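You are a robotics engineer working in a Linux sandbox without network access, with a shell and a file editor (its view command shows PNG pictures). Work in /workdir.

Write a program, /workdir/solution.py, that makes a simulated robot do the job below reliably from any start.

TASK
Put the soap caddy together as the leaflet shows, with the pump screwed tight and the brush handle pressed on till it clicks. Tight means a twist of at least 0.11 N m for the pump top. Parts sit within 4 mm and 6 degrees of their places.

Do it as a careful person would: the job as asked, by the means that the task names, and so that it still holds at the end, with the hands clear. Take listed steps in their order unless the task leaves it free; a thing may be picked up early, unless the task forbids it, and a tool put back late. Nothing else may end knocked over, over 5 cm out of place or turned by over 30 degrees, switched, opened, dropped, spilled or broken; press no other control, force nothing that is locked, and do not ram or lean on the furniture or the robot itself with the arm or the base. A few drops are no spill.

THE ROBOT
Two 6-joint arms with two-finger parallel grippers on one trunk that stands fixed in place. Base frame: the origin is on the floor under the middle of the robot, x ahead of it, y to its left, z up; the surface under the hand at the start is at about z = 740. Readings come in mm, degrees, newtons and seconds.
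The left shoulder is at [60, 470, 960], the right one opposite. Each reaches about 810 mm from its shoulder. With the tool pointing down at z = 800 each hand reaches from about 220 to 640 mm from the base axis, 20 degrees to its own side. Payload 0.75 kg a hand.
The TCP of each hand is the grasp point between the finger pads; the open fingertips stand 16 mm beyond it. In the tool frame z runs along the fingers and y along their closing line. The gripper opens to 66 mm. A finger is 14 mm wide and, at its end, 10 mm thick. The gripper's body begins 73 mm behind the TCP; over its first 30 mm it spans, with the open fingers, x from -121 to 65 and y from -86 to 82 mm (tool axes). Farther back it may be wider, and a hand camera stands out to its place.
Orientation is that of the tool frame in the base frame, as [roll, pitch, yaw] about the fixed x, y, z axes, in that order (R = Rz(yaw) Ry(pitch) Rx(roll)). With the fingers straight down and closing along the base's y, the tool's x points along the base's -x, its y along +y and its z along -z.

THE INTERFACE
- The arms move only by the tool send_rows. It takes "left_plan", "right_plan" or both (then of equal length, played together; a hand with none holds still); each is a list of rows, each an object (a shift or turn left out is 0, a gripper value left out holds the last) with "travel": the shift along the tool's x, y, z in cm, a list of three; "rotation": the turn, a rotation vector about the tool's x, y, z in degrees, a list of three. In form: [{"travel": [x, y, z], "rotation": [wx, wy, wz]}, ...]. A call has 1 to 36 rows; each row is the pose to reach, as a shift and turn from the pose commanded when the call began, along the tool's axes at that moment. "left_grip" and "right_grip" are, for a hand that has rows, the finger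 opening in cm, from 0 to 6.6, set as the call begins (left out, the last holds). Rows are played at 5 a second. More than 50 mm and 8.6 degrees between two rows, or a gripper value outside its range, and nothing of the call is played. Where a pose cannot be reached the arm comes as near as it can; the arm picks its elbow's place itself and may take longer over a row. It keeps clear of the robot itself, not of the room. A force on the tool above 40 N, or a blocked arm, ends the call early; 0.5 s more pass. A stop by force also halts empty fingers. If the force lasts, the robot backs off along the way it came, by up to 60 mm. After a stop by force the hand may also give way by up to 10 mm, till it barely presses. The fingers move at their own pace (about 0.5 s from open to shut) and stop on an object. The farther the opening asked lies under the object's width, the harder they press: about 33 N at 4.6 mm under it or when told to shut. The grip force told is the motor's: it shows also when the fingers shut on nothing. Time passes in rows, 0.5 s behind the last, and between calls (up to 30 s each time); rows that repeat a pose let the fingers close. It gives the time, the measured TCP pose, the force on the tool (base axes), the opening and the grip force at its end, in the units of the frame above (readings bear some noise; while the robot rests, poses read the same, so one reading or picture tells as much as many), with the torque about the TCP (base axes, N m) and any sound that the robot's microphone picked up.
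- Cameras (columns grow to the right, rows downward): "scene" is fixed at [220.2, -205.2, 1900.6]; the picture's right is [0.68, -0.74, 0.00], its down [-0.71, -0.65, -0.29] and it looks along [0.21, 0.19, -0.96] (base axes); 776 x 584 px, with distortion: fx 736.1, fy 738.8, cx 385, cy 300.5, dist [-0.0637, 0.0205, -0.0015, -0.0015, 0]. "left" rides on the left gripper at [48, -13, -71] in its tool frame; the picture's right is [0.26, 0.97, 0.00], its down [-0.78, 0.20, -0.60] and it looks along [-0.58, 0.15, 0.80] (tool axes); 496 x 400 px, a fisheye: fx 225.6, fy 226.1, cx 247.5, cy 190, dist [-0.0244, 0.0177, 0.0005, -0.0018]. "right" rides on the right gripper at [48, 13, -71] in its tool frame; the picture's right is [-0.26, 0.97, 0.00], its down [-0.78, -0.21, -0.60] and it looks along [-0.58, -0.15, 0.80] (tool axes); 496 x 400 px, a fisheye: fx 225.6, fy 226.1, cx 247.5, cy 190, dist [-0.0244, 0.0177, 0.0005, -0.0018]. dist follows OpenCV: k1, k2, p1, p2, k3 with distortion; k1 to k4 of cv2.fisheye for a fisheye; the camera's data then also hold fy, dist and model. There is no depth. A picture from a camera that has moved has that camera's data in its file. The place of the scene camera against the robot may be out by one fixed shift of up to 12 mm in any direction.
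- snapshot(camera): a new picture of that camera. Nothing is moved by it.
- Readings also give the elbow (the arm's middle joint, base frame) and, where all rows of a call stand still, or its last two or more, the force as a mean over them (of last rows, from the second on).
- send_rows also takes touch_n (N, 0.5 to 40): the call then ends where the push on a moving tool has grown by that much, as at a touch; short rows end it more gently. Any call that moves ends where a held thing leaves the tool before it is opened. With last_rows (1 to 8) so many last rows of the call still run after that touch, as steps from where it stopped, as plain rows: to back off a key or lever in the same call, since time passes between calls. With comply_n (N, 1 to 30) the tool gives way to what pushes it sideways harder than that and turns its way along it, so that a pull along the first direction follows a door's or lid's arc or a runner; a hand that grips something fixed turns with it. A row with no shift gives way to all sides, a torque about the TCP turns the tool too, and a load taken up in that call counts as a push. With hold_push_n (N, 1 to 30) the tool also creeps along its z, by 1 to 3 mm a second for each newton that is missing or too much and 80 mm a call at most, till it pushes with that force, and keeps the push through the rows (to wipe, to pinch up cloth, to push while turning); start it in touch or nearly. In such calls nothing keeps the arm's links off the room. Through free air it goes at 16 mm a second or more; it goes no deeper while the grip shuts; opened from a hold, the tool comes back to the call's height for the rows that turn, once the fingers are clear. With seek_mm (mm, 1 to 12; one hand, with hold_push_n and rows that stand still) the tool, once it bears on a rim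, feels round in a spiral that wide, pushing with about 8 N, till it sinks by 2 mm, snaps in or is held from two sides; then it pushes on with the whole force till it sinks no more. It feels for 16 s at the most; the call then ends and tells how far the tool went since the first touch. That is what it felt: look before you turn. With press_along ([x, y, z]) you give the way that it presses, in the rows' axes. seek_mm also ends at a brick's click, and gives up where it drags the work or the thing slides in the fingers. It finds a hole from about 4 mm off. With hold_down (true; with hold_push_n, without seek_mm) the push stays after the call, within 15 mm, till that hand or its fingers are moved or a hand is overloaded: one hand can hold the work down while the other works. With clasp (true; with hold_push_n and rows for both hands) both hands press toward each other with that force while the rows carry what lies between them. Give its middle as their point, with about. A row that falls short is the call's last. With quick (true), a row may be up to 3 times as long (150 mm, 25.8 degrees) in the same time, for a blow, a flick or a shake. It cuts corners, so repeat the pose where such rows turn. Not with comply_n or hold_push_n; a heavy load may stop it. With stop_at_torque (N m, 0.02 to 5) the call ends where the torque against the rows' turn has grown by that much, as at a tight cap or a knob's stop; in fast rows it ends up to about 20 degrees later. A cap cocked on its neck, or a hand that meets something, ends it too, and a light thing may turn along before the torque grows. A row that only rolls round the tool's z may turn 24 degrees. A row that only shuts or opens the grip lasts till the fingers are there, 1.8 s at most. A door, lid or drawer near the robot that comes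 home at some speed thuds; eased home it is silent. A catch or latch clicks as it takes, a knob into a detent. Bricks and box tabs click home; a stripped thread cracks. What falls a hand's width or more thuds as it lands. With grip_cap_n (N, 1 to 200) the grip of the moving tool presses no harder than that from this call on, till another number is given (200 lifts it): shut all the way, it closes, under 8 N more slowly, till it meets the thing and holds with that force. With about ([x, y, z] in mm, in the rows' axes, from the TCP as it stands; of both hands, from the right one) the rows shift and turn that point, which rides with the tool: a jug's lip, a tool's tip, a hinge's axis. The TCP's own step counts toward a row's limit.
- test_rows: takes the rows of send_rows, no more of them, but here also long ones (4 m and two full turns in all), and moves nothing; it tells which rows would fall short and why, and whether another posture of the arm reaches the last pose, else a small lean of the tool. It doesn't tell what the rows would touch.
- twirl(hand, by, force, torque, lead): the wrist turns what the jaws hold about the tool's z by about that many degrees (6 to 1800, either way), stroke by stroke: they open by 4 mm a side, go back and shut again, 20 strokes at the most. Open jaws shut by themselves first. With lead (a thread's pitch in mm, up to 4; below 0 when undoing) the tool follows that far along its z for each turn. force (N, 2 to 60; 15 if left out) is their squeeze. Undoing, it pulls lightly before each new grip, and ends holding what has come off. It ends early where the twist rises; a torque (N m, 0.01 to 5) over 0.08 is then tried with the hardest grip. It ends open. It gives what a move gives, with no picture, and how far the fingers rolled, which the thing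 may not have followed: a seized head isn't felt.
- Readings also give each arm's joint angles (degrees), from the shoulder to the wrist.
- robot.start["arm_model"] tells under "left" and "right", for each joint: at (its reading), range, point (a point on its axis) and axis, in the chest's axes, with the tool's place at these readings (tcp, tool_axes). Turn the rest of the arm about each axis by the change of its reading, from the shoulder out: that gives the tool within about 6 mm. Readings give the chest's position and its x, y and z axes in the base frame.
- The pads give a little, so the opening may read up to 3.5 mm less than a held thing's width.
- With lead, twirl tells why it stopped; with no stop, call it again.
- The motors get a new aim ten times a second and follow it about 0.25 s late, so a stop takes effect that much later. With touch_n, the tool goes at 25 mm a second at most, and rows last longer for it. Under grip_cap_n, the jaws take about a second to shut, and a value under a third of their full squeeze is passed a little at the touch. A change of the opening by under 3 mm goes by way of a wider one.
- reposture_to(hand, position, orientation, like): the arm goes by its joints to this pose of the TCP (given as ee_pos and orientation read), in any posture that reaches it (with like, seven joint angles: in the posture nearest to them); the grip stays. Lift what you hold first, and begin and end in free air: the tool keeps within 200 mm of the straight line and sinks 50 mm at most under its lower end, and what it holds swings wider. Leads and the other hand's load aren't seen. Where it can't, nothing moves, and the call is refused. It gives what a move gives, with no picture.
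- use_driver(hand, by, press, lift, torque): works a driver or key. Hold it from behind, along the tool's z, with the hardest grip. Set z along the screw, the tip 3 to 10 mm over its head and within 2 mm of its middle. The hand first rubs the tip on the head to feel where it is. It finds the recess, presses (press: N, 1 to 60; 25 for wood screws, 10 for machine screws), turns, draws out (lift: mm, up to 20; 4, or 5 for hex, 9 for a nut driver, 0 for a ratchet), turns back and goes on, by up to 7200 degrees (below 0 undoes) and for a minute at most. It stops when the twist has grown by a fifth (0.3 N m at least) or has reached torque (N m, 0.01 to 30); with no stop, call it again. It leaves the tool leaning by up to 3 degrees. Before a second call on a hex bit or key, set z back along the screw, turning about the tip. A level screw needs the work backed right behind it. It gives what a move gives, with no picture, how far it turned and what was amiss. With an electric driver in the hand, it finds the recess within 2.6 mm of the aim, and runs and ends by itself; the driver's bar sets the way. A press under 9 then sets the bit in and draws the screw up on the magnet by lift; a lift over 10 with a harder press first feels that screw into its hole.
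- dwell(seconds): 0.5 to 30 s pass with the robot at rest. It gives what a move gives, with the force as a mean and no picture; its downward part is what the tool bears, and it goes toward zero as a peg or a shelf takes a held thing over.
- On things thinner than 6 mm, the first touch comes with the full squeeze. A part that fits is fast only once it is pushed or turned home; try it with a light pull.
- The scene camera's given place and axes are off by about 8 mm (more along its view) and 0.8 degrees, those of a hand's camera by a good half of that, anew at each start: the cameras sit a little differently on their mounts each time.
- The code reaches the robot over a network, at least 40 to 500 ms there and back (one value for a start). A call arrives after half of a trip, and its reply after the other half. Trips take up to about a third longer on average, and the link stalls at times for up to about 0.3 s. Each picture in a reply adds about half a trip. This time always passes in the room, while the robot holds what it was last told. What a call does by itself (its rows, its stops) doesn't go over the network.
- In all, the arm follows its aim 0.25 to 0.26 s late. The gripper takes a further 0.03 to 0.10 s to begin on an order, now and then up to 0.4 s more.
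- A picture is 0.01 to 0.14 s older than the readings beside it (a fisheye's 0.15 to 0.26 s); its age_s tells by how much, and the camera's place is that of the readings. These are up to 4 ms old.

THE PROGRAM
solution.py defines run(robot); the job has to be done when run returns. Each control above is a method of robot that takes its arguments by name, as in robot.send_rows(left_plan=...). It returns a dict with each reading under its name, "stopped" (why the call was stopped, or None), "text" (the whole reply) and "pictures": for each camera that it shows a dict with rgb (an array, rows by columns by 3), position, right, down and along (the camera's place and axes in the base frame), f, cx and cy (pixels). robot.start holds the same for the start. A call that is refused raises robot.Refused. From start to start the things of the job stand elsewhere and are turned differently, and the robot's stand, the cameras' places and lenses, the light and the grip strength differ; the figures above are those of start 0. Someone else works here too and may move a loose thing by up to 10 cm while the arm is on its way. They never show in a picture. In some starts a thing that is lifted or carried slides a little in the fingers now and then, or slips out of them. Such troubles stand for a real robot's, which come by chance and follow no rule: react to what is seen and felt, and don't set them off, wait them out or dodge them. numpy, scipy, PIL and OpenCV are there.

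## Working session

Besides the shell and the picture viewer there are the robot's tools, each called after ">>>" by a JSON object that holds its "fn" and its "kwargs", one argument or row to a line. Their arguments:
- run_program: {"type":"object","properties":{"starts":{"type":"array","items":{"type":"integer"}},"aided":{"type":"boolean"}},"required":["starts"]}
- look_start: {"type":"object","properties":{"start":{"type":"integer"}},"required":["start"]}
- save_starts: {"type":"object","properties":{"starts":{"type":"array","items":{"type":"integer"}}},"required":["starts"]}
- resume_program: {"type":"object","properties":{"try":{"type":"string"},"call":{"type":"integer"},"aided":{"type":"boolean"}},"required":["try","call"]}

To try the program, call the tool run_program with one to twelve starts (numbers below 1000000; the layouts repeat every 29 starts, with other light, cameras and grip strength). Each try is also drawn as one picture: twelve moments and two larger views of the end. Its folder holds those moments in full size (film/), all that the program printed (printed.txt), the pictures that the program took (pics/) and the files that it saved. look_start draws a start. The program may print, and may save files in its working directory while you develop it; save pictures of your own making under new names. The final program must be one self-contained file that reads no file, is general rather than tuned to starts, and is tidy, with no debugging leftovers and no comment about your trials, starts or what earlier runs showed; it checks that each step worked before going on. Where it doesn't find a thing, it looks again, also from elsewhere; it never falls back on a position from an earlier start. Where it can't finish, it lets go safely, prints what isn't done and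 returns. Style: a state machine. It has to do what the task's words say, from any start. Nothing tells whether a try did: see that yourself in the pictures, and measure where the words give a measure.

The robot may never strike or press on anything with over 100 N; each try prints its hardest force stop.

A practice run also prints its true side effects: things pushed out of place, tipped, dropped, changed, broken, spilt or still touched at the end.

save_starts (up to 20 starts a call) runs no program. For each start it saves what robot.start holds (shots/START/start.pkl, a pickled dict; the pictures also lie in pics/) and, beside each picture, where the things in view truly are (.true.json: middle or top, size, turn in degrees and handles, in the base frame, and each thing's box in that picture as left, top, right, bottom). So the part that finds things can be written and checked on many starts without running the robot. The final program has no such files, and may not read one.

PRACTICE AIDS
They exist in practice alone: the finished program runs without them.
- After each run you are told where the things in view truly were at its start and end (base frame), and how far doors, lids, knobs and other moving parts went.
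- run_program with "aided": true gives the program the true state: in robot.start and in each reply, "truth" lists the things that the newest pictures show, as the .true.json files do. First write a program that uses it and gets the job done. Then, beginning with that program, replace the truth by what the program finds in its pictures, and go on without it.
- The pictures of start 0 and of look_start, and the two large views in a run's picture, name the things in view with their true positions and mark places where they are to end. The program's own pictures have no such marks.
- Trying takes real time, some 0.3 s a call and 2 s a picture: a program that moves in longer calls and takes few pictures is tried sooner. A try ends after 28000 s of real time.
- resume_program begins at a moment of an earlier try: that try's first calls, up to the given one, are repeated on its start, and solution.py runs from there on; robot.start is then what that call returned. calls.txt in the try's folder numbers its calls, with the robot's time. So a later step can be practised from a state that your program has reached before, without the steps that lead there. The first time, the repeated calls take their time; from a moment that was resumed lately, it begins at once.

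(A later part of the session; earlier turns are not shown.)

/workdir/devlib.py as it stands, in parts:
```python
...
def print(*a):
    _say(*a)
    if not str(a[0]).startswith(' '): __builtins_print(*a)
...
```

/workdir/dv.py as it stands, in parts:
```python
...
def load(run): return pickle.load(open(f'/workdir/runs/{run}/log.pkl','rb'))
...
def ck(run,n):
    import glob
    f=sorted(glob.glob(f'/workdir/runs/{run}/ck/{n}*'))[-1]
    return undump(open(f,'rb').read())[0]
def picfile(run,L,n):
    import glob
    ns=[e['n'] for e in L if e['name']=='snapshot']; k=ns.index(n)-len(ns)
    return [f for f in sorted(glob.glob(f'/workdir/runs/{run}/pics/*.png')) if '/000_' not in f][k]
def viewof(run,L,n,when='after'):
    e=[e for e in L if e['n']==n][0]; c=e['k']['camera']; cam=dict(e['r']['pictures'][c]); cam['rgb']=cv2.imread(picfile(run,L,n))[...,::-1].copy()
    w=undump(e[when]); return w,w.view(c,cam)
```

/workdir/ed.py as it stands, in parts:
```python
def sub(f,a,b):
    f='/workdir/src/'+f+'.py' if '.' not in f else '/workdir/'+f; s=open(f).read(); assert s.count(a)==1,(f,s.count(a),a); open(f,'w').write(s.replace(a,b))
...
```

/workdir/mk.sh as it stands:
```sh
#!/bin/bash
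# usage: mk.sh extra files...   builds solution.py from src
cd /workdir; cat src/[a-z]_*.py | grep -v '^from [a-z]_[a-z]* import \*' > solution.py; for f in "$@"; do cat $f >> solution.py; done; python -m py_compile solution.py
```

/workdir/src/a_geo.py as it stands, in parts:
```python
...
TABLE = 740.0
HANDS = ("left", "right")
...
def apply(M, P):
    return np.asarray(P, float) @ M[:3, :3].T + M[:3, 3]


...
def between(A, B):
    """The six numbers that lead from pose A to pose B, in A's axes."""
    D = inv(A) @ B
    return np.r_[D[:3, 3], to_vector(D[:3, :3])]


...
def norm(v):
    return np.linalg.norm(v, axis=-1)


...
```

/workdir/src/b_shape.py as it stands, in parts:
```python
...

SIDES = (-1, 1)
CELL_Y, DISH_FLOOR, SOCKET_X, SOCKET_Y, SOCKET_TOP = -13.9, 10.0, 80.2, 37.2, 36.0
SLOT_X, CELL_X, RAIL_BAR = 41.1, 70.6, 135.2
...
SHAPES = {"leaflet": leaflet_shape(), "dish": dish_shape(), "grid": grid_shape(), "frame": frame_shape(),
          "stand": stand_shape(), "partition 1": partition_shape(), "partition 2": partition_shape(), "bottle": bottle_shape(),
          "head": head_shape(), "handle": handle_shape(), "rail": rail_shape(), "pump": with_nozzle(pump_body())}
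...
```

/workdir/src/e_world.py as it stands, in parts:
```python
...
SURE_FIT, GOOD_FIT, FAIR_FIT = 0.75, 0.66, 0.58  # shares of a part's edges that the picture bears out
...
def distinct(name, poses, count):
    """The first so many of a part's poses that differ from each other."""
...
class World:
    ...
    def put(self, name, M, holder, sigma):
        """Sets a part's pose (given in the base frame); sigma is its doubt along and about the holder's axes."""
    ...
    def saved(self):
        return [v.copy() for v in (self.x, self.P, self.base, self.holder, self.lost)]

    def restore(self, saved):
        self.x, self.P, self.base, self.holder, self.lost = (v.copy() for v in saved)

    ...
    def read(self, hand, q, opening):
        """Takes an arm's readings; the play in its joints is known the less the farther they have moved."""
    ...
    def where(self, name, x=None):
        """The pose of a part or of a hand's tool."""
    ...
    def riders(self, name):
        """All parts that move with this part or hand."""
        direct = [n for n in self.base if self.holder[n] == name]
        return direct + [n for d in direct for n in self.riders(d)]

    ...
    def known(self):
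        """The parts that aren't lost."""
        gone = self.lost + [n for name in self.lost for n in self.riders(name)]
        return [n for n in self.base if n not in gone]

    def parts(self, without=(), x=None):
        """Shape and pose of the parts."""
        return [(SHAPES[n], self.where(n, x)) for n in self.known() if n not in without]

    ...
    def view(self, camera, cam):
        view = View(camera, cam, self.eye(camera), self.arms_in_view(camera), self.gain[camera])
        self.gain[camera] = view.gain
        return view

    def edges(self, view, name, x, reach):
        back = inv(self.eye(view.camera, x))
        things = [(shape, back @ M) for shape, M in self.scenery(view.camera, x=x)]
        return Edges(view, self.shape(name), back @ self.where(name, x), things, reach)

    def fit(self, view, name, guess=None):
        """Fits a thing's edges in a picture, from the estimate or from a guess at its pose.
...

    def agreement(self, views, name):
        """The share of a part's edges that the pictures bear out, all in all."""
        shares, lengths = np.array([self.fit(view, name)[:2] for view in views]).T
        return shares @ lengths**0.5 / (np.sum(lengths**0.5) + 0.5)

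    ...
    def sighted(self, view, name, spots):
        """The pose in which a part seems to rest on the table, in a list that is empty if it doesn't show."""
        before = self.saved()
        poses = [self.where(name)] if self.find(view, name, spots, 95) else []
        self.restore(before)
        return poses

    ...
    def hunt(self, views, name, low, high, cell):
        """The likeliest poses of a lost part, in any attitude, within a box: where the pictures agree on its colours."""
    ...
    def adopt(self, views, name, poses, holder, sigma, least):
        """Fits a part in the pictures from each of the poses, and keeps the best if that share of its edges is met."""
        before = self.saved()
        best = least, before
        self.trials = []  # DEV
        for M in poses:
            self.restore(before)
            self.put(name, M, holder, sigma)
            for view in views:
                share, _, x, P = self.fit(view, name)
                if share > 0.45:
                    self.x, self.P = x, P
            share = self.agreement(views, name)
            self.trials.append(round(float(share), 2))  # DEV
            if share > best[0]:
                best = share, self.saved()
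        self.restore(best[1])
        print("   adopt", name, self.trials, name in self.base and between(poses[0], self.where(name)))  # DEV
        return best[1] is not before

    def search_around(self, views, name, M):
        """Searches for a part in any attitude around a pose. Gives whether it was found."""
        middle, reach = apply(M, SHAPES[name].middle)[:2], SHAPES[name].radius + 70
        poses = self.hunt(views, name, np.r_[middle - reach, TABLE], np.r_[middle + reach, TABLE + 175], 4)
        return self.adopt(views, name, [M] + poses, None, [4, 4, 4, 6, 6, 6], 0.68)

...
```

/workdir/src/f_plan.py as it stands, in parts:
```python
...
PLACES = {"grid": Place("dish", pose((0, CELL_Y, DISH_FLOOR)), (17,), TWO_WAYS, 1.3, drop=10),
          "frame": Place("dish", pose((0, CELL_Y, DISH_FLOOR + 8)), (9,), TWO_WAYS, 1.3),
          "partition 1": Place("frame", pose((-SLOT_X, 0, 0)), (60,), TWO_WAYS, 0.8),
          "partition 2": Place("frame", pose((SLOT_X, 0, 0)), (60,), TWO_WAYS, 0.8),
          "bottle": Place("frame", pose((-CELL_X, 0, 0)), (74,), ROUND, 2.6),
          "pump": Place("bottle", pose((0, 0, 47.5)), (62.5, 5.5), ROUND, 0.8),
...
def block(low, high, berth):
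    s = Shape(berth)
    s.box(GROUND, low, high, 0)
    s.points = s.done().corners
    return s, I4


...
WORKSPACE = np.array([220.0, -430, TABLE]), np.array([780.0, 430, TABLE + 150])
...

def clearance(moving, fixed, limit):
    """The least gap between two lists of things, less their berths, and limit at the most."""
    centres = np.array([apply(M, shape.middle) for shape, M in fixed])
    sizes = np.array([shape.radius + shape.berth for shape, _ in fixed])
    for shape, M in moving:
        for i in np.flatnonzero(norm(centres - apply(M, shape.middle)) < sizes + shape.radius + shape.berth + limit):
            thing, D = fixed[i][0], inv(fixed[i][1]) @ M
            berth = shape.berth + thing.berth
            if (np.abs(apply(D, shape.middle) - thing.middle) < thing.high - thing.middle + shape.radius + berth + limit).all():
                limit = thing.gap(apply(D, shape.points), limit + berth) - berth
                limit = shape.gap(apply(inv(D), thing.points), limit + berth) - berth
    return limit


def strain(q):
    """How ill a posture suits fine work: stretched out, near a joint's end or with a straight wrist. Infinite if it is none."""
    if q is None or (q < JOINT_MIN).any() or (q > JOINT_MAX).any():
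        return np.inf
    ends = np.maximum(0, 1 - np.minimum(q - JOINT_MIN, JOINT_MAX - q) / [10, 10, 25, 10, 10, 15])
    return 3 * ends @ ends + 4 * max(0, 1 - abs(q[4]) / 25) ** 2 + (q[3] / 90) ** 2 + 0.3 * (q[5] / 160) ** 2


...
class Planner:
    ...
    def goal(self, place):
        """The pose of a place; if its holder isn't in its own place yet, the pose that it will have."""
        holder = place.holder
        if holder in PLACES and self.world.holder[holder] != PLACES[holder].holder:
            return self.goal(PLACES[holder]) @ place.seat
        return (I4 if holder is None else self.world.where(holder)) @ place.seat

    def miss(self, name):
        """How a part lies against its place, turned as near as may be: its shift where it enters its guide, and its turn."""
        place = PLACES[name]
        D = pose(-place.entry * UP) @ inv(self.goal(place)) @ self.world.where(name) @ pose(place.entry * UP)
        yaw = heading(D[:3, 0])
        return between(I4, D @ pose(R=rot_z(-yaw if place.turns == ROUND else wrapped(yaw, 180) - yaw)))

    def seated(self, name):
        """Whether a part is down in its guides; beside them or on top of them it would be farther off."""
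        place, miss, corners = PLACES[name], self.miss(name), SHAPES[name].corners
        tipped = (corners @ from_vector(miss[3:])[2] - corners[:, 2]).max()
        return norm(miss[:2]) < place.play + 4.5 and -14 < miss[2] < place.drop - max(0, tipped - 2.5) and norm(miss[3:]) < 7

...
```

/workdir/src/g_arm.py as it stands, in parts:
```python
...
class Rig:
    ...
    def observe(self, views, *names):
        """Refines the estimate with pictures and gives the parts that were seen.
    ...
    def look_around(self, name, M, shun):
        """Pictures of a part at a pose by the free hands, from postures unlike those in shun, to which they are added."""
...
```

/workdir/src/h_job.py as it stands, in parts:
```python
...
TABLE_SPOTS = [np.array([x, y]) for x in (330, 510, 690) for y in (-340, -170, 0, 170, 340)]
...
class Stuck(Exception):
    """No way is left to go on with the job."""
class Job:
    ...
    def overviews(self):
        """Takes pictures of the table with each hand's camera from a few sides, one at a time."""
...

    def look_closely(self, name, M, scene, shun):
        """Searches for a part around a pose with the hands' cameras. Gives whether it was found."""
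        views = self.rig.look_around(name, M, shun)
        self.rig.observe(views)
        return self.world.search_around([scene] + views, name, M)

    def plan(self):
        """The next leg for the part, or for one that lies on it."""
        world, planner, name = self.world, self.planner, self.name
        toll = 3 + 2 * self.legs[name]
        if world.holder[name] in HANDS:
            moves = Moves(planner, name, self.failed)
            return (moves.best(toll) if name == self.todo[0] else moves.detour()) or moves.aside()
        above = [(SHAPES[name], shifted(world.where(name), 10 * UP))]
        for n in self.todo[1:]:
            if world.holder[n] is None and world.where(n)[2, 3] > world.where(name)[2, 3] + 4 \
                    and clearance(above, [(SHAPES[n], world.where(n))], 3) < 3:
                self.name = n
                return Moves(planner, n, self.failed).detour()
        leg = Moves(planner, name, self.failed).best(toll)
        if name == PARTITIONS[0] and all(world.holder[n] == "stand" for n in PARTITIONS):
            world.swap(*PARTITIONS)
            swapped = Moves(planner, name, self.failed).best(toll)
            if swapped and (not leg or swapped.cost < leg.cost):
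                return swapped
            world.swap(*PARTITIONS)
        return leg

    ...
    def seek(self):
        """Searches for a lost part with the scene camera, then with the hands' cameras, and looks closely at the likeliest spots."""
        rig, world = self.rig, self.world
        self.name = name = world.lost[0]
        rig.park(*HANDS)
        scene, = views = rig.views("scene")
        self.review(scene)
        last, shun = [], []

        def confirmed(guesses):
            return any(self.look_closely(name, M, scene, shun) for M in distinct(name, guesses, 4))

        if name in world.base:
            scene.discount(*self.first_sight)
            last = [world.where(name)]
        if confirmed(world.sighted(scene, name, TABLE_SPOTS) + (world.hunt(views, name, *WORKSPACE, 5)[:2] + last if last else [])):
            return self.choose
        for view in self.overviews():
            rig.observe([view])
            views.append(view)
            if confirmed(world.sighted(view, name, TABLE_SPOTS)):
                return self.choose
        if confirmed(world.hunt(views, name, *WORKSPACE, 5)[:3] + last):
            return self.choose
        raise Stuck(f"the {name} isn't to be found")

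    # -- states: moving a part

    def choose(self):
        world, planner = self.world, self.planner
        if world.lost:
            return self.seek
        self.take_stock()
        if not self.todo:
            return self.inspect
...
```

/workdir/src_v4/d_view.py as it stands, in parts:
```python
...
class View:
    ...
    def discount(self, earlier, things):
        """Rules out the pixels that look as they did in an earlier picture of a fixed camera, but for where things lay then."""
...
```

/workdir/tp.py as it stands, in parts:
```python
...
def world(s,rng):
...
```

```bash
cd /workdir; cat src/d_view.py; cat ed.py
```

```text
from c_hand import *
# ---------------------------------------------------------------- pictures

# hue, its spread, then the ranges of saturation and of brightness against the mat's
COLOURS = {BAMBOO: (38, 9, 0.25, 1.1, 0.08, 9), GREEN: (115, 34, 0.17, 1.1, 0.08, 9), BROWN: (28, 8, 0.42, 1.1, 0.15, 1.7),
           ORANGE: (21, 7.5, 0.48, 1.1, 0.08, 9), RED: (5, 8, 0.35, 1.1, 0.08, 9), WOOD: (32, 8, 0.3, 0.9, 0.08, 9),
           BRISTLE: (42, 14, 0.2, 0.8, 0.2, 9)}
MAT = np.array([112.0, 121.0, 127.0])


def ramp(v, edge, width):
    return np.clip(0.5 + (v - edge) / width, 0, 1)


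def likeness(raw, gain):
    """How well each pixel suits each material, from 0 to 1; gain balances the picture on the mat's colour."""
    rgb = raw * gain.astype(np.float32)
    glare, blank = ramp(raw.max(2), 240, 24), ramp(raw.min(2), 232, 24)
    hue, saturation, value = cv2.split(cv2.cvtColor(rgb, cv2.COLOR_RGB2HSV))
    value = value / MAT.max()
    warmth = np.log((rgb[..., 0] + 8) / (rgb[..., 2] + 8))
    like = {m: ramp(-np.abs(wrapped(hue - h)), -1.4 * dh - 10 * glare, dh) * ramp(saturation, s0 * (1 - 0.4 * glare), 0.12) * ramp(-saturation, -s1, 0.12)
            * ramp(value, v0, 0.15) * ramp(-value, -v1, 0.4) for m, (h, dh, s0, s1, v0, v1) in COLOURS.items()}
    pale = ramp(-saturation, -0.3, 0.12)
    shaded = ramp(warmth, 0.1, 0.08) * ramp(-saturation, -0.42, 0.1) * ramp(-np.abs(hue - 40), -16, 10) * ramp(value, 0.38, 0.15) * ramp(-value, -1, 0.3)
    like[CREAM] = np.maximum(pale * np.maximum(ramp(warmth, 0.04, 0.1) * ramp(value, 0.8, 0.4), blank), shaded)
    like[WHITE] = np.maximum(pale * np.maximum(ramp(warmth, 0.0, 0.1) * ramp(value, 1.1, 0.3), blank), shaded)
    like[STEEL] = pale * np.maximum(ramp(warmth, -0.03, 0.08) * ramp(value, 0.35, 0.3), np.maximum(ramp(value, 1.45, 0.3), blank))
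    like[BLACK] = like[ROBOT] = ramp(-value, -0.62, 0.25) * ramp(-saturation * np.maximum(value, 0.3), -0.14, 0.08)
    like[GROUND] = 0 * value
    return np.stack([like[m] for m in range(len(like))], -1).astype(np.float32)


def sampled(image, uv):
    uv = uv.astype(np.float32)
    return cv2.remap(image, uv[..., 0], uv[..., 1], cv2.INTER_LINEAR, borderMode=cv2.BORDER_REPLICATE)


def in_sight(cam, P, margin=4):
    """Pixels of points in the camera's frame, and which of them the picture covers."""
    uv = project(cam, P)
    height, width = cam["rgb"].shape[:2]
    seen = (P[..., 2] > 0.3 * norm(P)) & (uv > margin).all(-1) & (uv < [width - 1 - margin, height - 1 - margin]).all(-1)
    if cam["model"] == "fisheye":
        seen &= norm(uv - [cam["cx"], cam["cy"]]) < width / 2 - 2 - margin
    return uv, seen


def cast_all(things, eye, rays):
    """How far rays from eye go among things (pairs of shape and pose), and the material that they meet."""
    far, what = np.full(len(rays), np.inf), np.zeros(len(rays), int)
    for shape, M in things:
        v = apply(M, shape.middle) - eye
        k = np.flatnonzero((v @ v - np.maximum(rays @ v, 0) ** 2 < shape.radius**2))
        if len(k):
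            f, w = shape.cast(apply(inv(M), eye), rays[k] @ M[:3, :3])
            nearer = f < far[k]
            far[k[nearer]], what[k[nearer]] = f[nearer], w[nearer]
    return far, what


class Edges:
    """The visible edge points of a shape in a picture, each with the picture's edges nearby that might be it."""

    def __init__(self, view, shape, M, things, reach):
        """M is the shape's pose and things are all that can hide it, in the camera's frame."""
        points, stretches, smooth = shape.samples(inv(M)[:3, 3])
        lever, P, along = points - shape.middle, apply(M, points), stretches @ M[:3, :3].T
        uv, seen = in_sight(view.cam, P)
        seen[seen] = cast_all(things, np.zeros(3), unit(P[seen]))[0] > norm(P[seen]) - 1.5
        lever, P, along, uv, smooth = lever[seen], P[seen], along[seen], uv[seen], smooth[seen]
        rate = np.stack([project(view.cam, P + 0.01 * e) - uv for e in I3], -1) / 0.01
        tangent = np.einsum("nij,nj->ni", rate, along)
        normal = unit(tangent)[:, ::-1] * [-1, 1]
        across = np.einsum("ni,nij->nj", normal, rate)
        pixel = across / norm(across)[:, None] ** 2
        sides = [cast_all(things, np.zeros(3), unit(P + u * 1.5 * pixel)) for u in SIDES]
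        keep = (norm(tangent) > 0.5) & ~(smooth & (sides[0][1] == sides[1][1]))
        for far, what in sides:
            keep &= (far > norm(P) - 12) | ((what != ROBOT) & (far > norm(P) - 40))
        push = (across @ M[:3, :3])[keep]
        self.rates = np.c_[push, np.radians(np.cross(lever[keep], push))]
        self.uv, self.normal = uv[keep], normal[keep]
        self.length = np.minimum(norm(tangent[keep]), 12.0)
        self.noise, self.leeway = np.hypot(0.3, 0.12 * norm(push)), np.hypot(0.75, 0.5 * norm(push))
        self.telling = self.length * np.where(sides[0][1] == sides[1][1], 0.3, 1.0)[keep]
        self.count = len(self.uv)
        if self.count:
            self._find(view, [what[keep] for _, what in sides], reach)

    def _find(self, view, materials, reach):
        d = np.arange(-2 * int(reach) - 6, 2 * int(reach) + 7) / 2
        line = self.uv[:, None] + d[None, :, None] * self.normal[:, None]
        side = (self.normal[:, ::-1] * [-1, 1])[:, None]
        strip = sum(sampled(view.rgb, line + o * side) for o in (-1, 0, 1)) / 3
        step = norm(strip[:, 2:] - strip[:, :-2]) / (strip[:, 1:-1].max(2) + 50)
        before, here, after = step[:, 2:-4], step[:, 3:-3], step[:, 4:-2]
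        offset = d[4:-4] + 0.25 * (before - after) / np.minimum(before - 2 * here + after, -1e-6)
        score = ((here > before) & (here >= after)) * here**2 / (here**2 + 0.055**2)
        col, row = np.moveaxis(np.clip(np.rint(line).astype(int), 0, np.array(view.rgb.shape[1::-1]) - 1), -1, 0)
        a, b = (m[:, None] for m in materials)
        low, high = (row[:, :-8], col[:, :-8]), (row[:, 8:], col[:, 8:])
        suits_a = np.where(a == GROUND, 1 - 0.6 * view.like[(*low, b)], view.like[(*low, a)])
        suits_b = np.where(b == GROUND, 1 - 0.6 * view.like[(*high, a)], view.like[(*high, b)])
        score = score * np.where(a == b, 0.1 + 0.7 * np.maximum(suits_a, suits_b), (0.2 + 0.8 * suits_a) * (0.2 + 0.8 * suits_b))
        best = np.argsort(-score, axis=1)[:, :5]
        self.score = np.take_along_axis(score, best, 1)
        self.offset = np.where(self.score > 0, np.take_along_axis(offset, best, 1), 99)

    def support(self, moves, blur):
        """For each move of the shape (six numbers), how well each candidate edge is met."""
        miss = self.offset - (moves @ self.rates.T)[..., None]
        return self.score * np.exp(-0.5 * (miss / np.hypot(blur, self.noise)[:, None]) ** 2)

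    def share(self, move):
        """How much of the edges is met after a move, with leeway for the model's own errors."""
        miss = (self.offset - (self.rates @ move)[:, None]) / self.leeway[:, None]
        return np.minimum((self.score * np.exp(-0.5 * miss**2)).max(1) / 0.25, 1) @ self.telling / self.telling.sum()

    def worth(self, moves, blur):
        return np.log(1 + self.support(moves, blur).max(-1) / 0.15) @ self.length / 12

    def settle(self, moves, mean, spread, blurs, trust):
        """Slides each move onto the edges under a prior; gives the moves and the information in the edges."""
        prior = np.linalg.inv(spread)
        for blur in blurs:
            met = self.support(moves, blur)
            sharp = met**2
            aim = (sharp * self.offset).sum(-1) / (sharp.sum(-1) + 1e-12)
            weight = met.max(-1) / (met.max(-1) + 0.15) * self.length * trust / (self.noise**2 + 0.25 * blur**2)
            information = np.einsum("kn,ni,nj->kij", weight, self.rates, self.rates)
            moves = np.linalg.solve(information + prior, ((weight * aim) @ self.rates + prior @ mean)[..., None])[..., 0]
        return moves, information


class View:
    """One picture with its colours balanced on the mat."""

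    def __init__(self, camera, cam, eye, arms, gain):
        self.camera, self.cam, self.eye, self.arms = camera, cam, eye, arms
        ground = np.stack(np.meshgrid(np.arange(270.0, 620, 6), np.arange(-290.0, 300, 6), [TABLE]), -1).reshape(-1, 3)
        uv, seen = in_sight(cam, apply(inv(eye), ground))
        rgb = cam["rgb"][uv[seen, 1].astype(int), uv[seen, 0].astype(int)] + 1.0
        tint = rgb / rgb.mean(1, keepdims=True) * gain / gain.mean() - MAT / MAT.mean()
        mat = (norm(tint) < 0.1) & (rgb.mean(1) > 55) & (rgb.mean(1) < 200)
        if mat.sum() > 200:
            cool = tint[:, 0] - tint[:, 2]
            mat &= cool < np.percentile(cool[mat], 25) + 0.06
            gain = MAT / np.median(rgb[mat], axis=0)
        self.gain = gain
        self.rgb = cam["rgb"].astype(np.float32)
        self.like = likeness(cv2.GaussianBlur(self.rgb, (0, 0), 0.6), gain)

    def discount(self, earlier, things):
        """Rules out the pixels that look as they did in an earlier picture of a fixed camera, but for where things lay then."""
        now, then = (cv2.GaussianBlur(view.rgb * view.gain.astype(np.float32), (0, 0), 1) for view in (self, earlier))
        same = ramp(-norm(now - then) / (then.max(2) + 30), -0.12, 0.08)
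        covered = np.zeros(same.shape, np.uint8)
        for shape, M in things:
            cv2.fillConvexPoly(covered, cv2.convexHull(project(self.cam, apply(inv(self.eye) @ M, shape.corners)).astype(np.int32)), 1)
        self.like *= (1 - same * (1 - cv2.dilate(covered, np.ones((9, 9)))))[..., None]

    def evidence(self, points, materials, things):
        """How much the picture speaks for (1) or against (-1) each of a part's materials at each point, and which points it shows."""
        P = apply(inv(self.eye), points)
        uv, seen = in_sight(self.cam, P, 1)
        col, row = np.rint(uv[seen]).astype(int).T
        first, which = np.unique(row // 2 * 1000 + col // 2, return_index=True, return_inverse=True)[1:]
        far, what = (a[which] for a in cast_all(things + self.arms, self.eye[:3, 3], unit(points[seen][first] - self.eye[:3, 3])))
        like = self.like[..., materials][row, col]
        taken = self.like[row, col, what] * (what != ROBOT)
        votes = np.zeros((len(points), len(materials)), np.float32)
        votes[seen] = np.maximum(like, 0.7 * like.max(1, keepdims=True)) * (2 - taken[:, None]) - 1
        seen[seen] = far > norm(P[seen]) - 2
        return votes * seen[:, None], seen

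    def outline_match(self, shape, poses, shifts, things):
        """For each pose of a shape and each shift of it, how well its edges lie on the picture's."""
        smooth = cv2.GaussianBlur(self.rgb, (0, 0), 0.8)
        gx, gy = (np.gradient(smooth, axis=k) / (smooth.max(2, keepdims=True) + 50) for k in (1, 0))
        tensor = np.dstack([(gx * gx - gy * gy).sum(2), 2 * (gx * gy).sum(2)]) / ((gx * gx + gy * gy).sum(2, keepdims=True) + 0.025**2)
        tensor, back, scores = cv2.GaussianBlur(tensor, (0, 0), 2), inv(self.eye), []
        things = [(thing, back @ M) for thing, M in things + self.arms]
        w = np.stack(np.meshgrid(*2 * [np.arange(-60, 61) / 50]), -1).reshape(-1, 2)
        depth = cast_all(things, np.zeros(3), np.c_[unit(w) * np.sin(norm(w))[:, None], np.cos(norm(w))])[0].reshape(121, 121)
        for M in poses:
            M = back @ M
            points, stretches, _ = shape.samples(inv(M)[:3, 3])
            P, along = apply(M, points), stretches @ M[:3, :3].T
            keep = cast_all([(shape, M)], np.zeros(3), unit(P))[0] > norm(P) - 1.5
            if not keep.any():
                scores.append(np.zeros(len(shifts)))
                continue
            P, along = P[keep], along[keep]
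            tangent = (project(self.cam, P + 0.01 * along) - project(self.cam, P)) / 0.01
            tx, ty = unit(tangent).T
            P = (P + (shifts @ back[:3, :3].T)[:, None]).astype(np.float32)
            uv, seen = in_sight(self.cam, P)
            w = unit(P[..., :2]) * np.arccos(np.clip(unit(P)[..., 2:], 0.37, 1))
            seen &= depth[tuple(np.rint(60 + 50 * w[..., ::-1]).astype(int).transpose(2, 0, 1))] > norm(P) - 3
            length = np.minimum(norm(tangent), 12.0) * seen
            met = (sampled(tensor, uv) * np.c_[ty * ty - tx * tx, -2 * tx * ty]).sum(2)
            scores.append((met * length).sum(1) / np.sqrt(length.sum(1) + 100))
        return np.array(scores)

    def search(self, eye, group, blockers, poses, radius, cell=2.0):
        """Slides each of the poses over the table within radius, matching the colours of the group's silhouette.

        The group is a list of shapes with their poses against its first. Gives (score, pose) for each pose.
        """
        main = group[0][0]
        centre = apply(poses[0], main.middle)
        half = int((main.radius * 1.25 + 22) / cell)
        span = np.arange(-half - int(radius / cell), half + int(radius / cell) + 1) * cell
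        plane = centre + np.stack(np.meshgrid(span, span, [0.0]), -1)[:, :, 0]
        uv, seen = in_sight(self.cam, apply(inv(eye), plane), 1)
        rays = plane[::3, ::3] - eye[:3, 3]
        far, other = (a.reshape(rays.shape[:2]) for a in cast_all(blockers, eye[:3, 3], unit(rays).reshape(-1, 3)))
        free, other = (a.repeat(3, 0).repeat(3, 1)[:len(span), :len(span)] for a in (far > norm(rays), other))
        like = np.dstack([sampled(self.like[..., m], uv) for m in range(ROBOT + 1)])
        taken = np.take_along_axis(like, other[..., None], 2)[..., 0] * (other != ROBOT)
        materials = {s[0] for shape, _ in group for s in shape.solids}
        evidence = {m: (2 * like[..., m] * (1 - taken) - 1) * (seen & free) for m in materials}
        found = []
        for M in poses:
            labels = np.zeros((2 * half + 1, 2 * half + 1), np.uint8)
            solids = [(s[0], apply(M @ place, s[1]) - eye[:3, 3]) for shape, place in group for s in shape.solids]
            for material, v in sorted(solids, key=lambda s: -norm(s[1]).max()):
                flat = eye[:2, 3] + v[:, :2] * (centre[2] - eye[2, 3]) / np.minimum(v[:, 2:], -20) - centre[:2]
                cv2.fillConvexPoly(labels, cv2.convexHull(np.rint((flat / cell + half) * 16).astype(np.int32)), material, shift=4)
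            score, total = 0, 1e-6
            for m in materials:
                inside = (labels == m).astype(np.float32)
                band = cv2.dilate(inside, np.ones((9, 9))) * (labels == 0)
                weight = np.sqrt(inside.sum())
                template = weight * (inside / (inside.sum() + 1) - band / (band.sum() + 1))
                score, total = score + cv2.matchTemplate(evidence[m], template, cv2.TM_CCORR), total + 2 * weight
            _, best, _, at = cv2.minMaxLoc(score / total)
            found.append((best, shifted(M, [*((np.array(at) - len(score) // 2) * cell), 0])))
        return sorted(found, key=lambda f: -f[0])

def sub(f,a,b):
    f='/workdir/src/'+f+'.py' if '.' not in f else '/workdir/'+f; s=open(f).read(); assert s.count(a)==1,(f,s.count(a),a); open(f,'w').write(s.replace(a,b))
def block(f,start,end,new):
    f='/workdir/src/'+f+'.py'; s=open(f).read(); assert s.count(start)==1,(f,s.count(start),start); i=s.index(start); j=s.index(end,i+len(start)); open(f,'w').write(s[:i]+new+s[j:])
```

```bash
cd /workdir; export OMP_NUM_THREADS=1 OPENBLAS_NUM_THREADS=1; cat > t14.py <<'E'
from dv import *
R='038_start124'; L=load(R)['log']
job=ck(R,'368_seek'); P=job.planner
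print([ (e['n'],e['k']['camera']) for e in L if e['name']=='snapshot' and e['n']>360])
def sceneview(w,n):
    e=[e for e in L if e['n']==n][0]; cam=dict(e['r']['pictures']['scene']); cam['rgb']=cv2.imread(picfile(R,L,n))[...,::-1].copy(); return w.view('scene',cam)
for a,b in((374,375),(378,379),(383,384)):
    w,v2=viewof(R,L,b); _,v1=viewof(R,L,a); w.x=w.x
    P.world=w; goal=P.goal(PLACES['head'])
    sv=sceneview(job.world,371); w.x=w.x
    print(a,b,w.adopt([sv,v1,v2],'head',[goal],None,[4,4,4,6,6,6],0.3),[ (round(w.fit(v,'head')[0],2),round(w.edges(v,'head',w.x,1).telling.sum())) for v in (sv,v1,v2)],P.miss('head'))
j=ck(R,'410_choose'); M=j.world.where('head'); print(M, apply(M,SHAPES['head'].corners)[:,2].min())
E
python t14.py
```

```text
[(361, 'left'), (371, 'scene'), (374, 'left'), (375, 'right'), (378, 'left'), (379, 'right'), (383, 'left'), (384, 'right'), (388, 'left'), (390, 'left'), (392, 'left'), (395, 'right'), (397, 'right'), (399, 'right'), (403, 'right'), (404, 'left'), (407, 'right'), (408, 'left'), (410, 'right'), (411, 'scene')]
   adopt head [0.92] [ 0.2  -0.28 -0.38  0.14 -0.27  0.02]
374 375 True [(np.float64(0.97), 82), (0.0, 0), (np.float64(0.93), 125)] [-0.09 -0.41 -0.38  0.14 -0.27  0.  ]
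   adopt head [0.91] [-0.12 -0.14  0.56  0.68  0.27  0.01]
378 379 True [(np.float64(0.97), 111), (0.0, 0), (np.float64(0.89), 66)] [ 0.14 -0.91  0.56  0.69  0.27 -0.  ]
   adopt head [0.87] [-0.44 -0.89  0.69  0.41  0.41 -0.07]
383 384 True [(0.0, 0), (np.float64(0.92), 122), (np.float64(0.86), 114)] [-0.08 -1.56  0.69  0.41  0.41 -0.  ]
[[  -0.69   -0.53    0.49  755.84]
 [   0.59   -0.81   -0.03 -166.63]
 [   0.42    0.27    0.87  747.95]
 [   0.      0.      0.      1.  ]] 737.8114082961899
```

```bash
cd /workdir; export OMP_NUM_THREADS=1 OPENBLAS_NUM_THREADS=1; cat > t15.py <<'E'
from dv import *
import e_world, collections
e_world.print=lambda *a:None
R=sys.argv[1]; L=load(R)['log']; job=ck(R,'*survey'.replace('*','000_')); P=job.planner
S=collections.defaultdict(list)
for e in [e for e in L if 'after' in e][::3]:
    w,v=viewof(R,L,e['n']); P.world=w
    for name,pl in PLACES.items():
        if w.holder[name] not in (None,'stand') or (pl.holder in PLACES and w.holder[pl.holder]!=PLACES[pl.holder].holder): continue
        b=w.saved(); goal=P.goal(pl); w.put(name,goal,None,[4,4,4,6,6,6]); t=w.edges(v,name,w.x,1).telling.sum(); w.restore(b)
        if t>60:
            w.adopt([v],name,[goal],None,[4,4,4,6,6,6],0.0); S[name].append((w.trials[0],P.seated(name))); w.restore(b)
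for n in S: print(n,len(S[n]),sorted(S[n])[-6:])
E
python t15.py 038_start124 & python t15.py 038_start79 > /tmp/o2; wait; cat /tmp/o2
```

```text
grid 2 [(0.39, np.True_), (0.61, np.True_)]
frame 4 [(0.29, np.True_), (0.39, np.True_), (0.4, np.True_), (0.41, np.True_)]
rail 28 [(0.46, np.True_), (0.49, np.False_), (0.49, np.True_), (0.5, np.False_), (0.54, np.True_), (0.56, np.True_)]
partition 2 3 [(0.26, np.True_), (0.27, np.True_), (0.28, np.True_)]
bottle 5 [(0.11, np.True_), (0.18, np.True_), (0.3, np.True_), (0.32, np.True_), (0.52, np.True_)]
head 10 [(0.39, np.True_), (0.48, np.True_), (0.71, np.True_), (0.78, np.False_), (0.87, np.True_), (0.88, np.True_)]
pump 1 [(0.24, np.True_)]
grid 2 [(0.7, np.True_), (0.75, np.True_)]
frame 7 [(0.2, np.True_), (0.31, np.True_), (0.34, np.True_), (0.42, np.True_), (0.43, np.True_), (0.46, np.True_)]
rail 26 [(0.47, np.True_), (0.49, np.True_), (0.53, np.False_), (0.54, np.False_), (0.6, np.False_), (0.7, np.True_)]
partition 2 2 [(0.26, np.True_), (0.43, np.True_)]
bottle 4 [(0.18, np.True_), (0.2, np.True_), (0.22, np.True_), (0.37, np.True_)]
head 4 [(0.12, np.True_), (0.25, np.True_), (0.36, np.True_), (0.71, np.True_)]
```

```bash
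cd /workdir; cat > e8.py <<'E'
from ed import *
s=open('src/f_plan.py').read()
i=s.index('def clearance('); j=s.index('def strain(')
code=s[i:j]
open('src/f_plan.py','w').write(s[:i]+s[j:])
sub('b_shape','SIDES = (-1, 1)\n',code+'SIDES = (-1, 1)\n')
sub('e_world','''    def agreement(self, views, name):''','''    def credible(self, views, name):
        """Whether a loose part rests on something, and where a hand's camera has it in sight."""
        M = self.where(name)
        lowest = apply(M, SHAPES[name].corners)[:, 2].min() - TABLE
        rests = -8 < lowest < 6 or lowest > 0 and clearance([(SHAPES[name], M)], self.parts([name] + self.riders(name)), 6) < 6
        return rests and sum(self.edges(view, name, self.x, 1).telling.sum() for view in views if view.camera in HANDS) > 60

    def agreement(self, views, name):''')
sub('e_world','''            share = self.agreement(views, name)
            self.trials''','''            share = self.agreement(views, name) * (holder is not None or self.credible(views, name))
            self.trials''')
sub('e_world','''    def search_around(self, views, name, M):''','''    def search_around(self, views, name, M, least):''')
sub('e_world','''[4, 4, 4, 6, 6, 6], 0.68)''','''[4, 4, 4, 6, 6, 6], least)''')
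sub('e_world','''self.search_around(views, name, M) \\''','''self.search_around(views, name, M, SURE_FIT) \\''')
block('h_job','''    def look_closely(self''','''    def plan(self)''','''    def look_closely(self, name, M, scene, shun, least):
        """Searches for a part around a pose with the hands' cameras. Gives whether that share of its edges was found."""
        views = self.rig.look_around(name, M, shun)
        self.rig.observe(views)
        return self.world.search_around([scene] + views, name, M, least)

    def fallen_home(self, name):
        """The place of a part that was lost over it, in a list that is empty otherwise."""
        if name not in PLACES or name not in self.world.base or PLACES[name].holder not in self.world.known():
            return []
        goal = self.planner.goal(PLACES[name])
        return [goal] if norm(between(goal, self.world.where(name))[:2]) < 60 else []

''')
block('h_job','''        last, shun = [], []
''','''    # -- states: moving a part''','''        last, shun = [], []

        def confirmed(guesses, least=SURE_FIT):
            return any(self.look_closely(name, M, scene, shun, least) for M in distinct(name, guesses, 5))

        if name in world.base:
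            scene.discount(*self.first_sight)
            last = [world.where(name)]
        first = world.sighted(scene, name, TABLE_SPOTS) + self.fallen_home(name)
        if confirmed(first + (world.hunt(views, name, *WORKSPACE, 5)[:2] + last if last else [])):
            return self.choose
        for view in self.overviews():
            rig.observe([view])
            views.append(view)
            if confirmed(world.sighted(view, name, TABLE_SPOTS)):
                return self.choose
        if confirmed(world.hunt(views, name, *WORKSPACE, 5)[:2] + first + last, GOOD_FIT):
            return self.choose
        raise Stuck(f"the {name} isn't to be found")

''')
E
python e8.py; ./mk.sh devlib.py; grep -v -E '^    arrive|^   look' runs/038_start79/trace.txt | cut -c1-180 | sed -n 1,60p
```

```text
0 survey None t=0 real=0
3 calibrate None t=6 real=50
17 choose None t=77 real=105
18 approach grid t=77 real=117 right cost 11.2 z [ 0.5  0.  -0.8] at [-68.7   0.   17.1] w 57.8 to None True
24 grip grid t=100 real=137
  width 56.8 of 57.8 [ 0.1  1.   0.1 -0.  -0.   0.1]
29 lift grid t=110 real=145
  slid [ 1.   0.3  0.9 -0.7 -0.5  0.4] sunk 14.29205862649993 12.544090624666623
31 carry grid t=112 real=149
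34 approach grid t=126 real=168 left cost 1.0 z [-0.5  0.  -0.8] at [ 8.7  0.  17.1] w 57.8 to dish False
38 grip grid t=136 real=183
  width 56.7 of 57.8 [ 0.5  0.5  1.3  0.2 -0.1  0.2]
45 lift grid t=149 real=197
  slid [ 0.2  0.1 -0.3  0.4  0.5  0.1] sunk 13.189021262748657 13.275013747746893
46 carry grid t=149 real=199
48 watch grid t=158 real=209
49 insert grid t=164 real=219
  hover [-0.6  0.9 23.8  0.2 -0.3 -0.2] [0.2 0.2 0.2 0.3 0.1 0.1]
  settled [ 1.2  0.7 21.7  0.2 -0.2 -0. ]
  lowered 3.0 [-0.8 -0.7  3.   0.1 -0.1  0.1]
  lowered 0.0 [ 0.   0.   0.8 -0.1  0.2  0.1]
61 press grid t=184 real=251
  pressed [-0.2 -0.   0.2 -0.1  0.4 -0.1] [1.1, -1.1, 1.7] 0
64 release grid t=186 real=258
68 check grid t=193 real=264
  placed grid [ 0.4  0.5  0.5 -0.2 -0.1 -0.4]
70 choose grid t=193 real=268
71 approach frame t=193 real=282 left cost 7.4 z [ 0.5 -0.1 -0.8] at [-60.6   1.4  58.8] w 57.8 to dish False
78 grip frame t=218 real=302
  width 59.6 of 57.8 [-0.4 -0.2  0.   0.1  0.2  0. ]
81 lift frame t=225 real=307
  slid [-0.3  0.1 -0.   0.1 -0.4  0.1] sunk 32.84099635174017 34.74719599031029
83 carry frame t=227 real=311
84 watch frame t=235 real=320
85 insert frame t=249 real=341
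  hover [-1.8  2.4 15.4  0.2  0.2  0.2] [0.3 0.2 0.3 0.2 0.1 0.1]
  settled [ 0.9 -0.1 11.9  0.2  0.  -0.2]
  lowered -4.0 [ 1.7  0.4  7.1  0.1 -0.5 -0.2]
In insert: the frame catches
96 recover frame t=269 real=367
99 choose frame t=272 real=373
99 carry frame t=272 real=373
100 watch frame t=275 real=375
101 insert frame t=279 real=381
  hover [-1.3  0.5 13.1 -0.  -0.1  0.2] [0.3 0.2 0.3 0.2 0.1 0.1]
  settled [-0.3 -0.2 13.5  0.1 -0.  -0.1]
  lowered -4.0 [ 1.1  0.3 -0.4 -0.  -0.2  0.1]
109 press frame t=292 real=400
  pressed [ 0.1 -0.4 -0.6 -0.2  0.2  0. ] [-1.3, 1.5, 0.7] 0
112 release frame t=294 real=406
116 check frame t=301 real=413
  placed frame [-0.1  0.4 -0.4 -0.   0.3 -0. ]
118 choose frame t=301 real=417
119 approach partition 1 t=301 real=421 right cost 1.7 z [ 0.   0.5 -0.9] at [ 0.  -4.2 69.4] w 5 to frame False
126 grip partition 1 t=320 real=437
  width 3.9 of 5 [ 0.4  0.   0.8 -0.1  0.4 -0.2]
130 lift partition 1 t=328 real=442
  slid [-0.2  0.1  0.9 -0.3  0.2 -0.3] sunk 31.811285127894074 31.14230484541327
132 carry partition 1 t=330 real=445
133 watch partition 1 t=336 real=450
```

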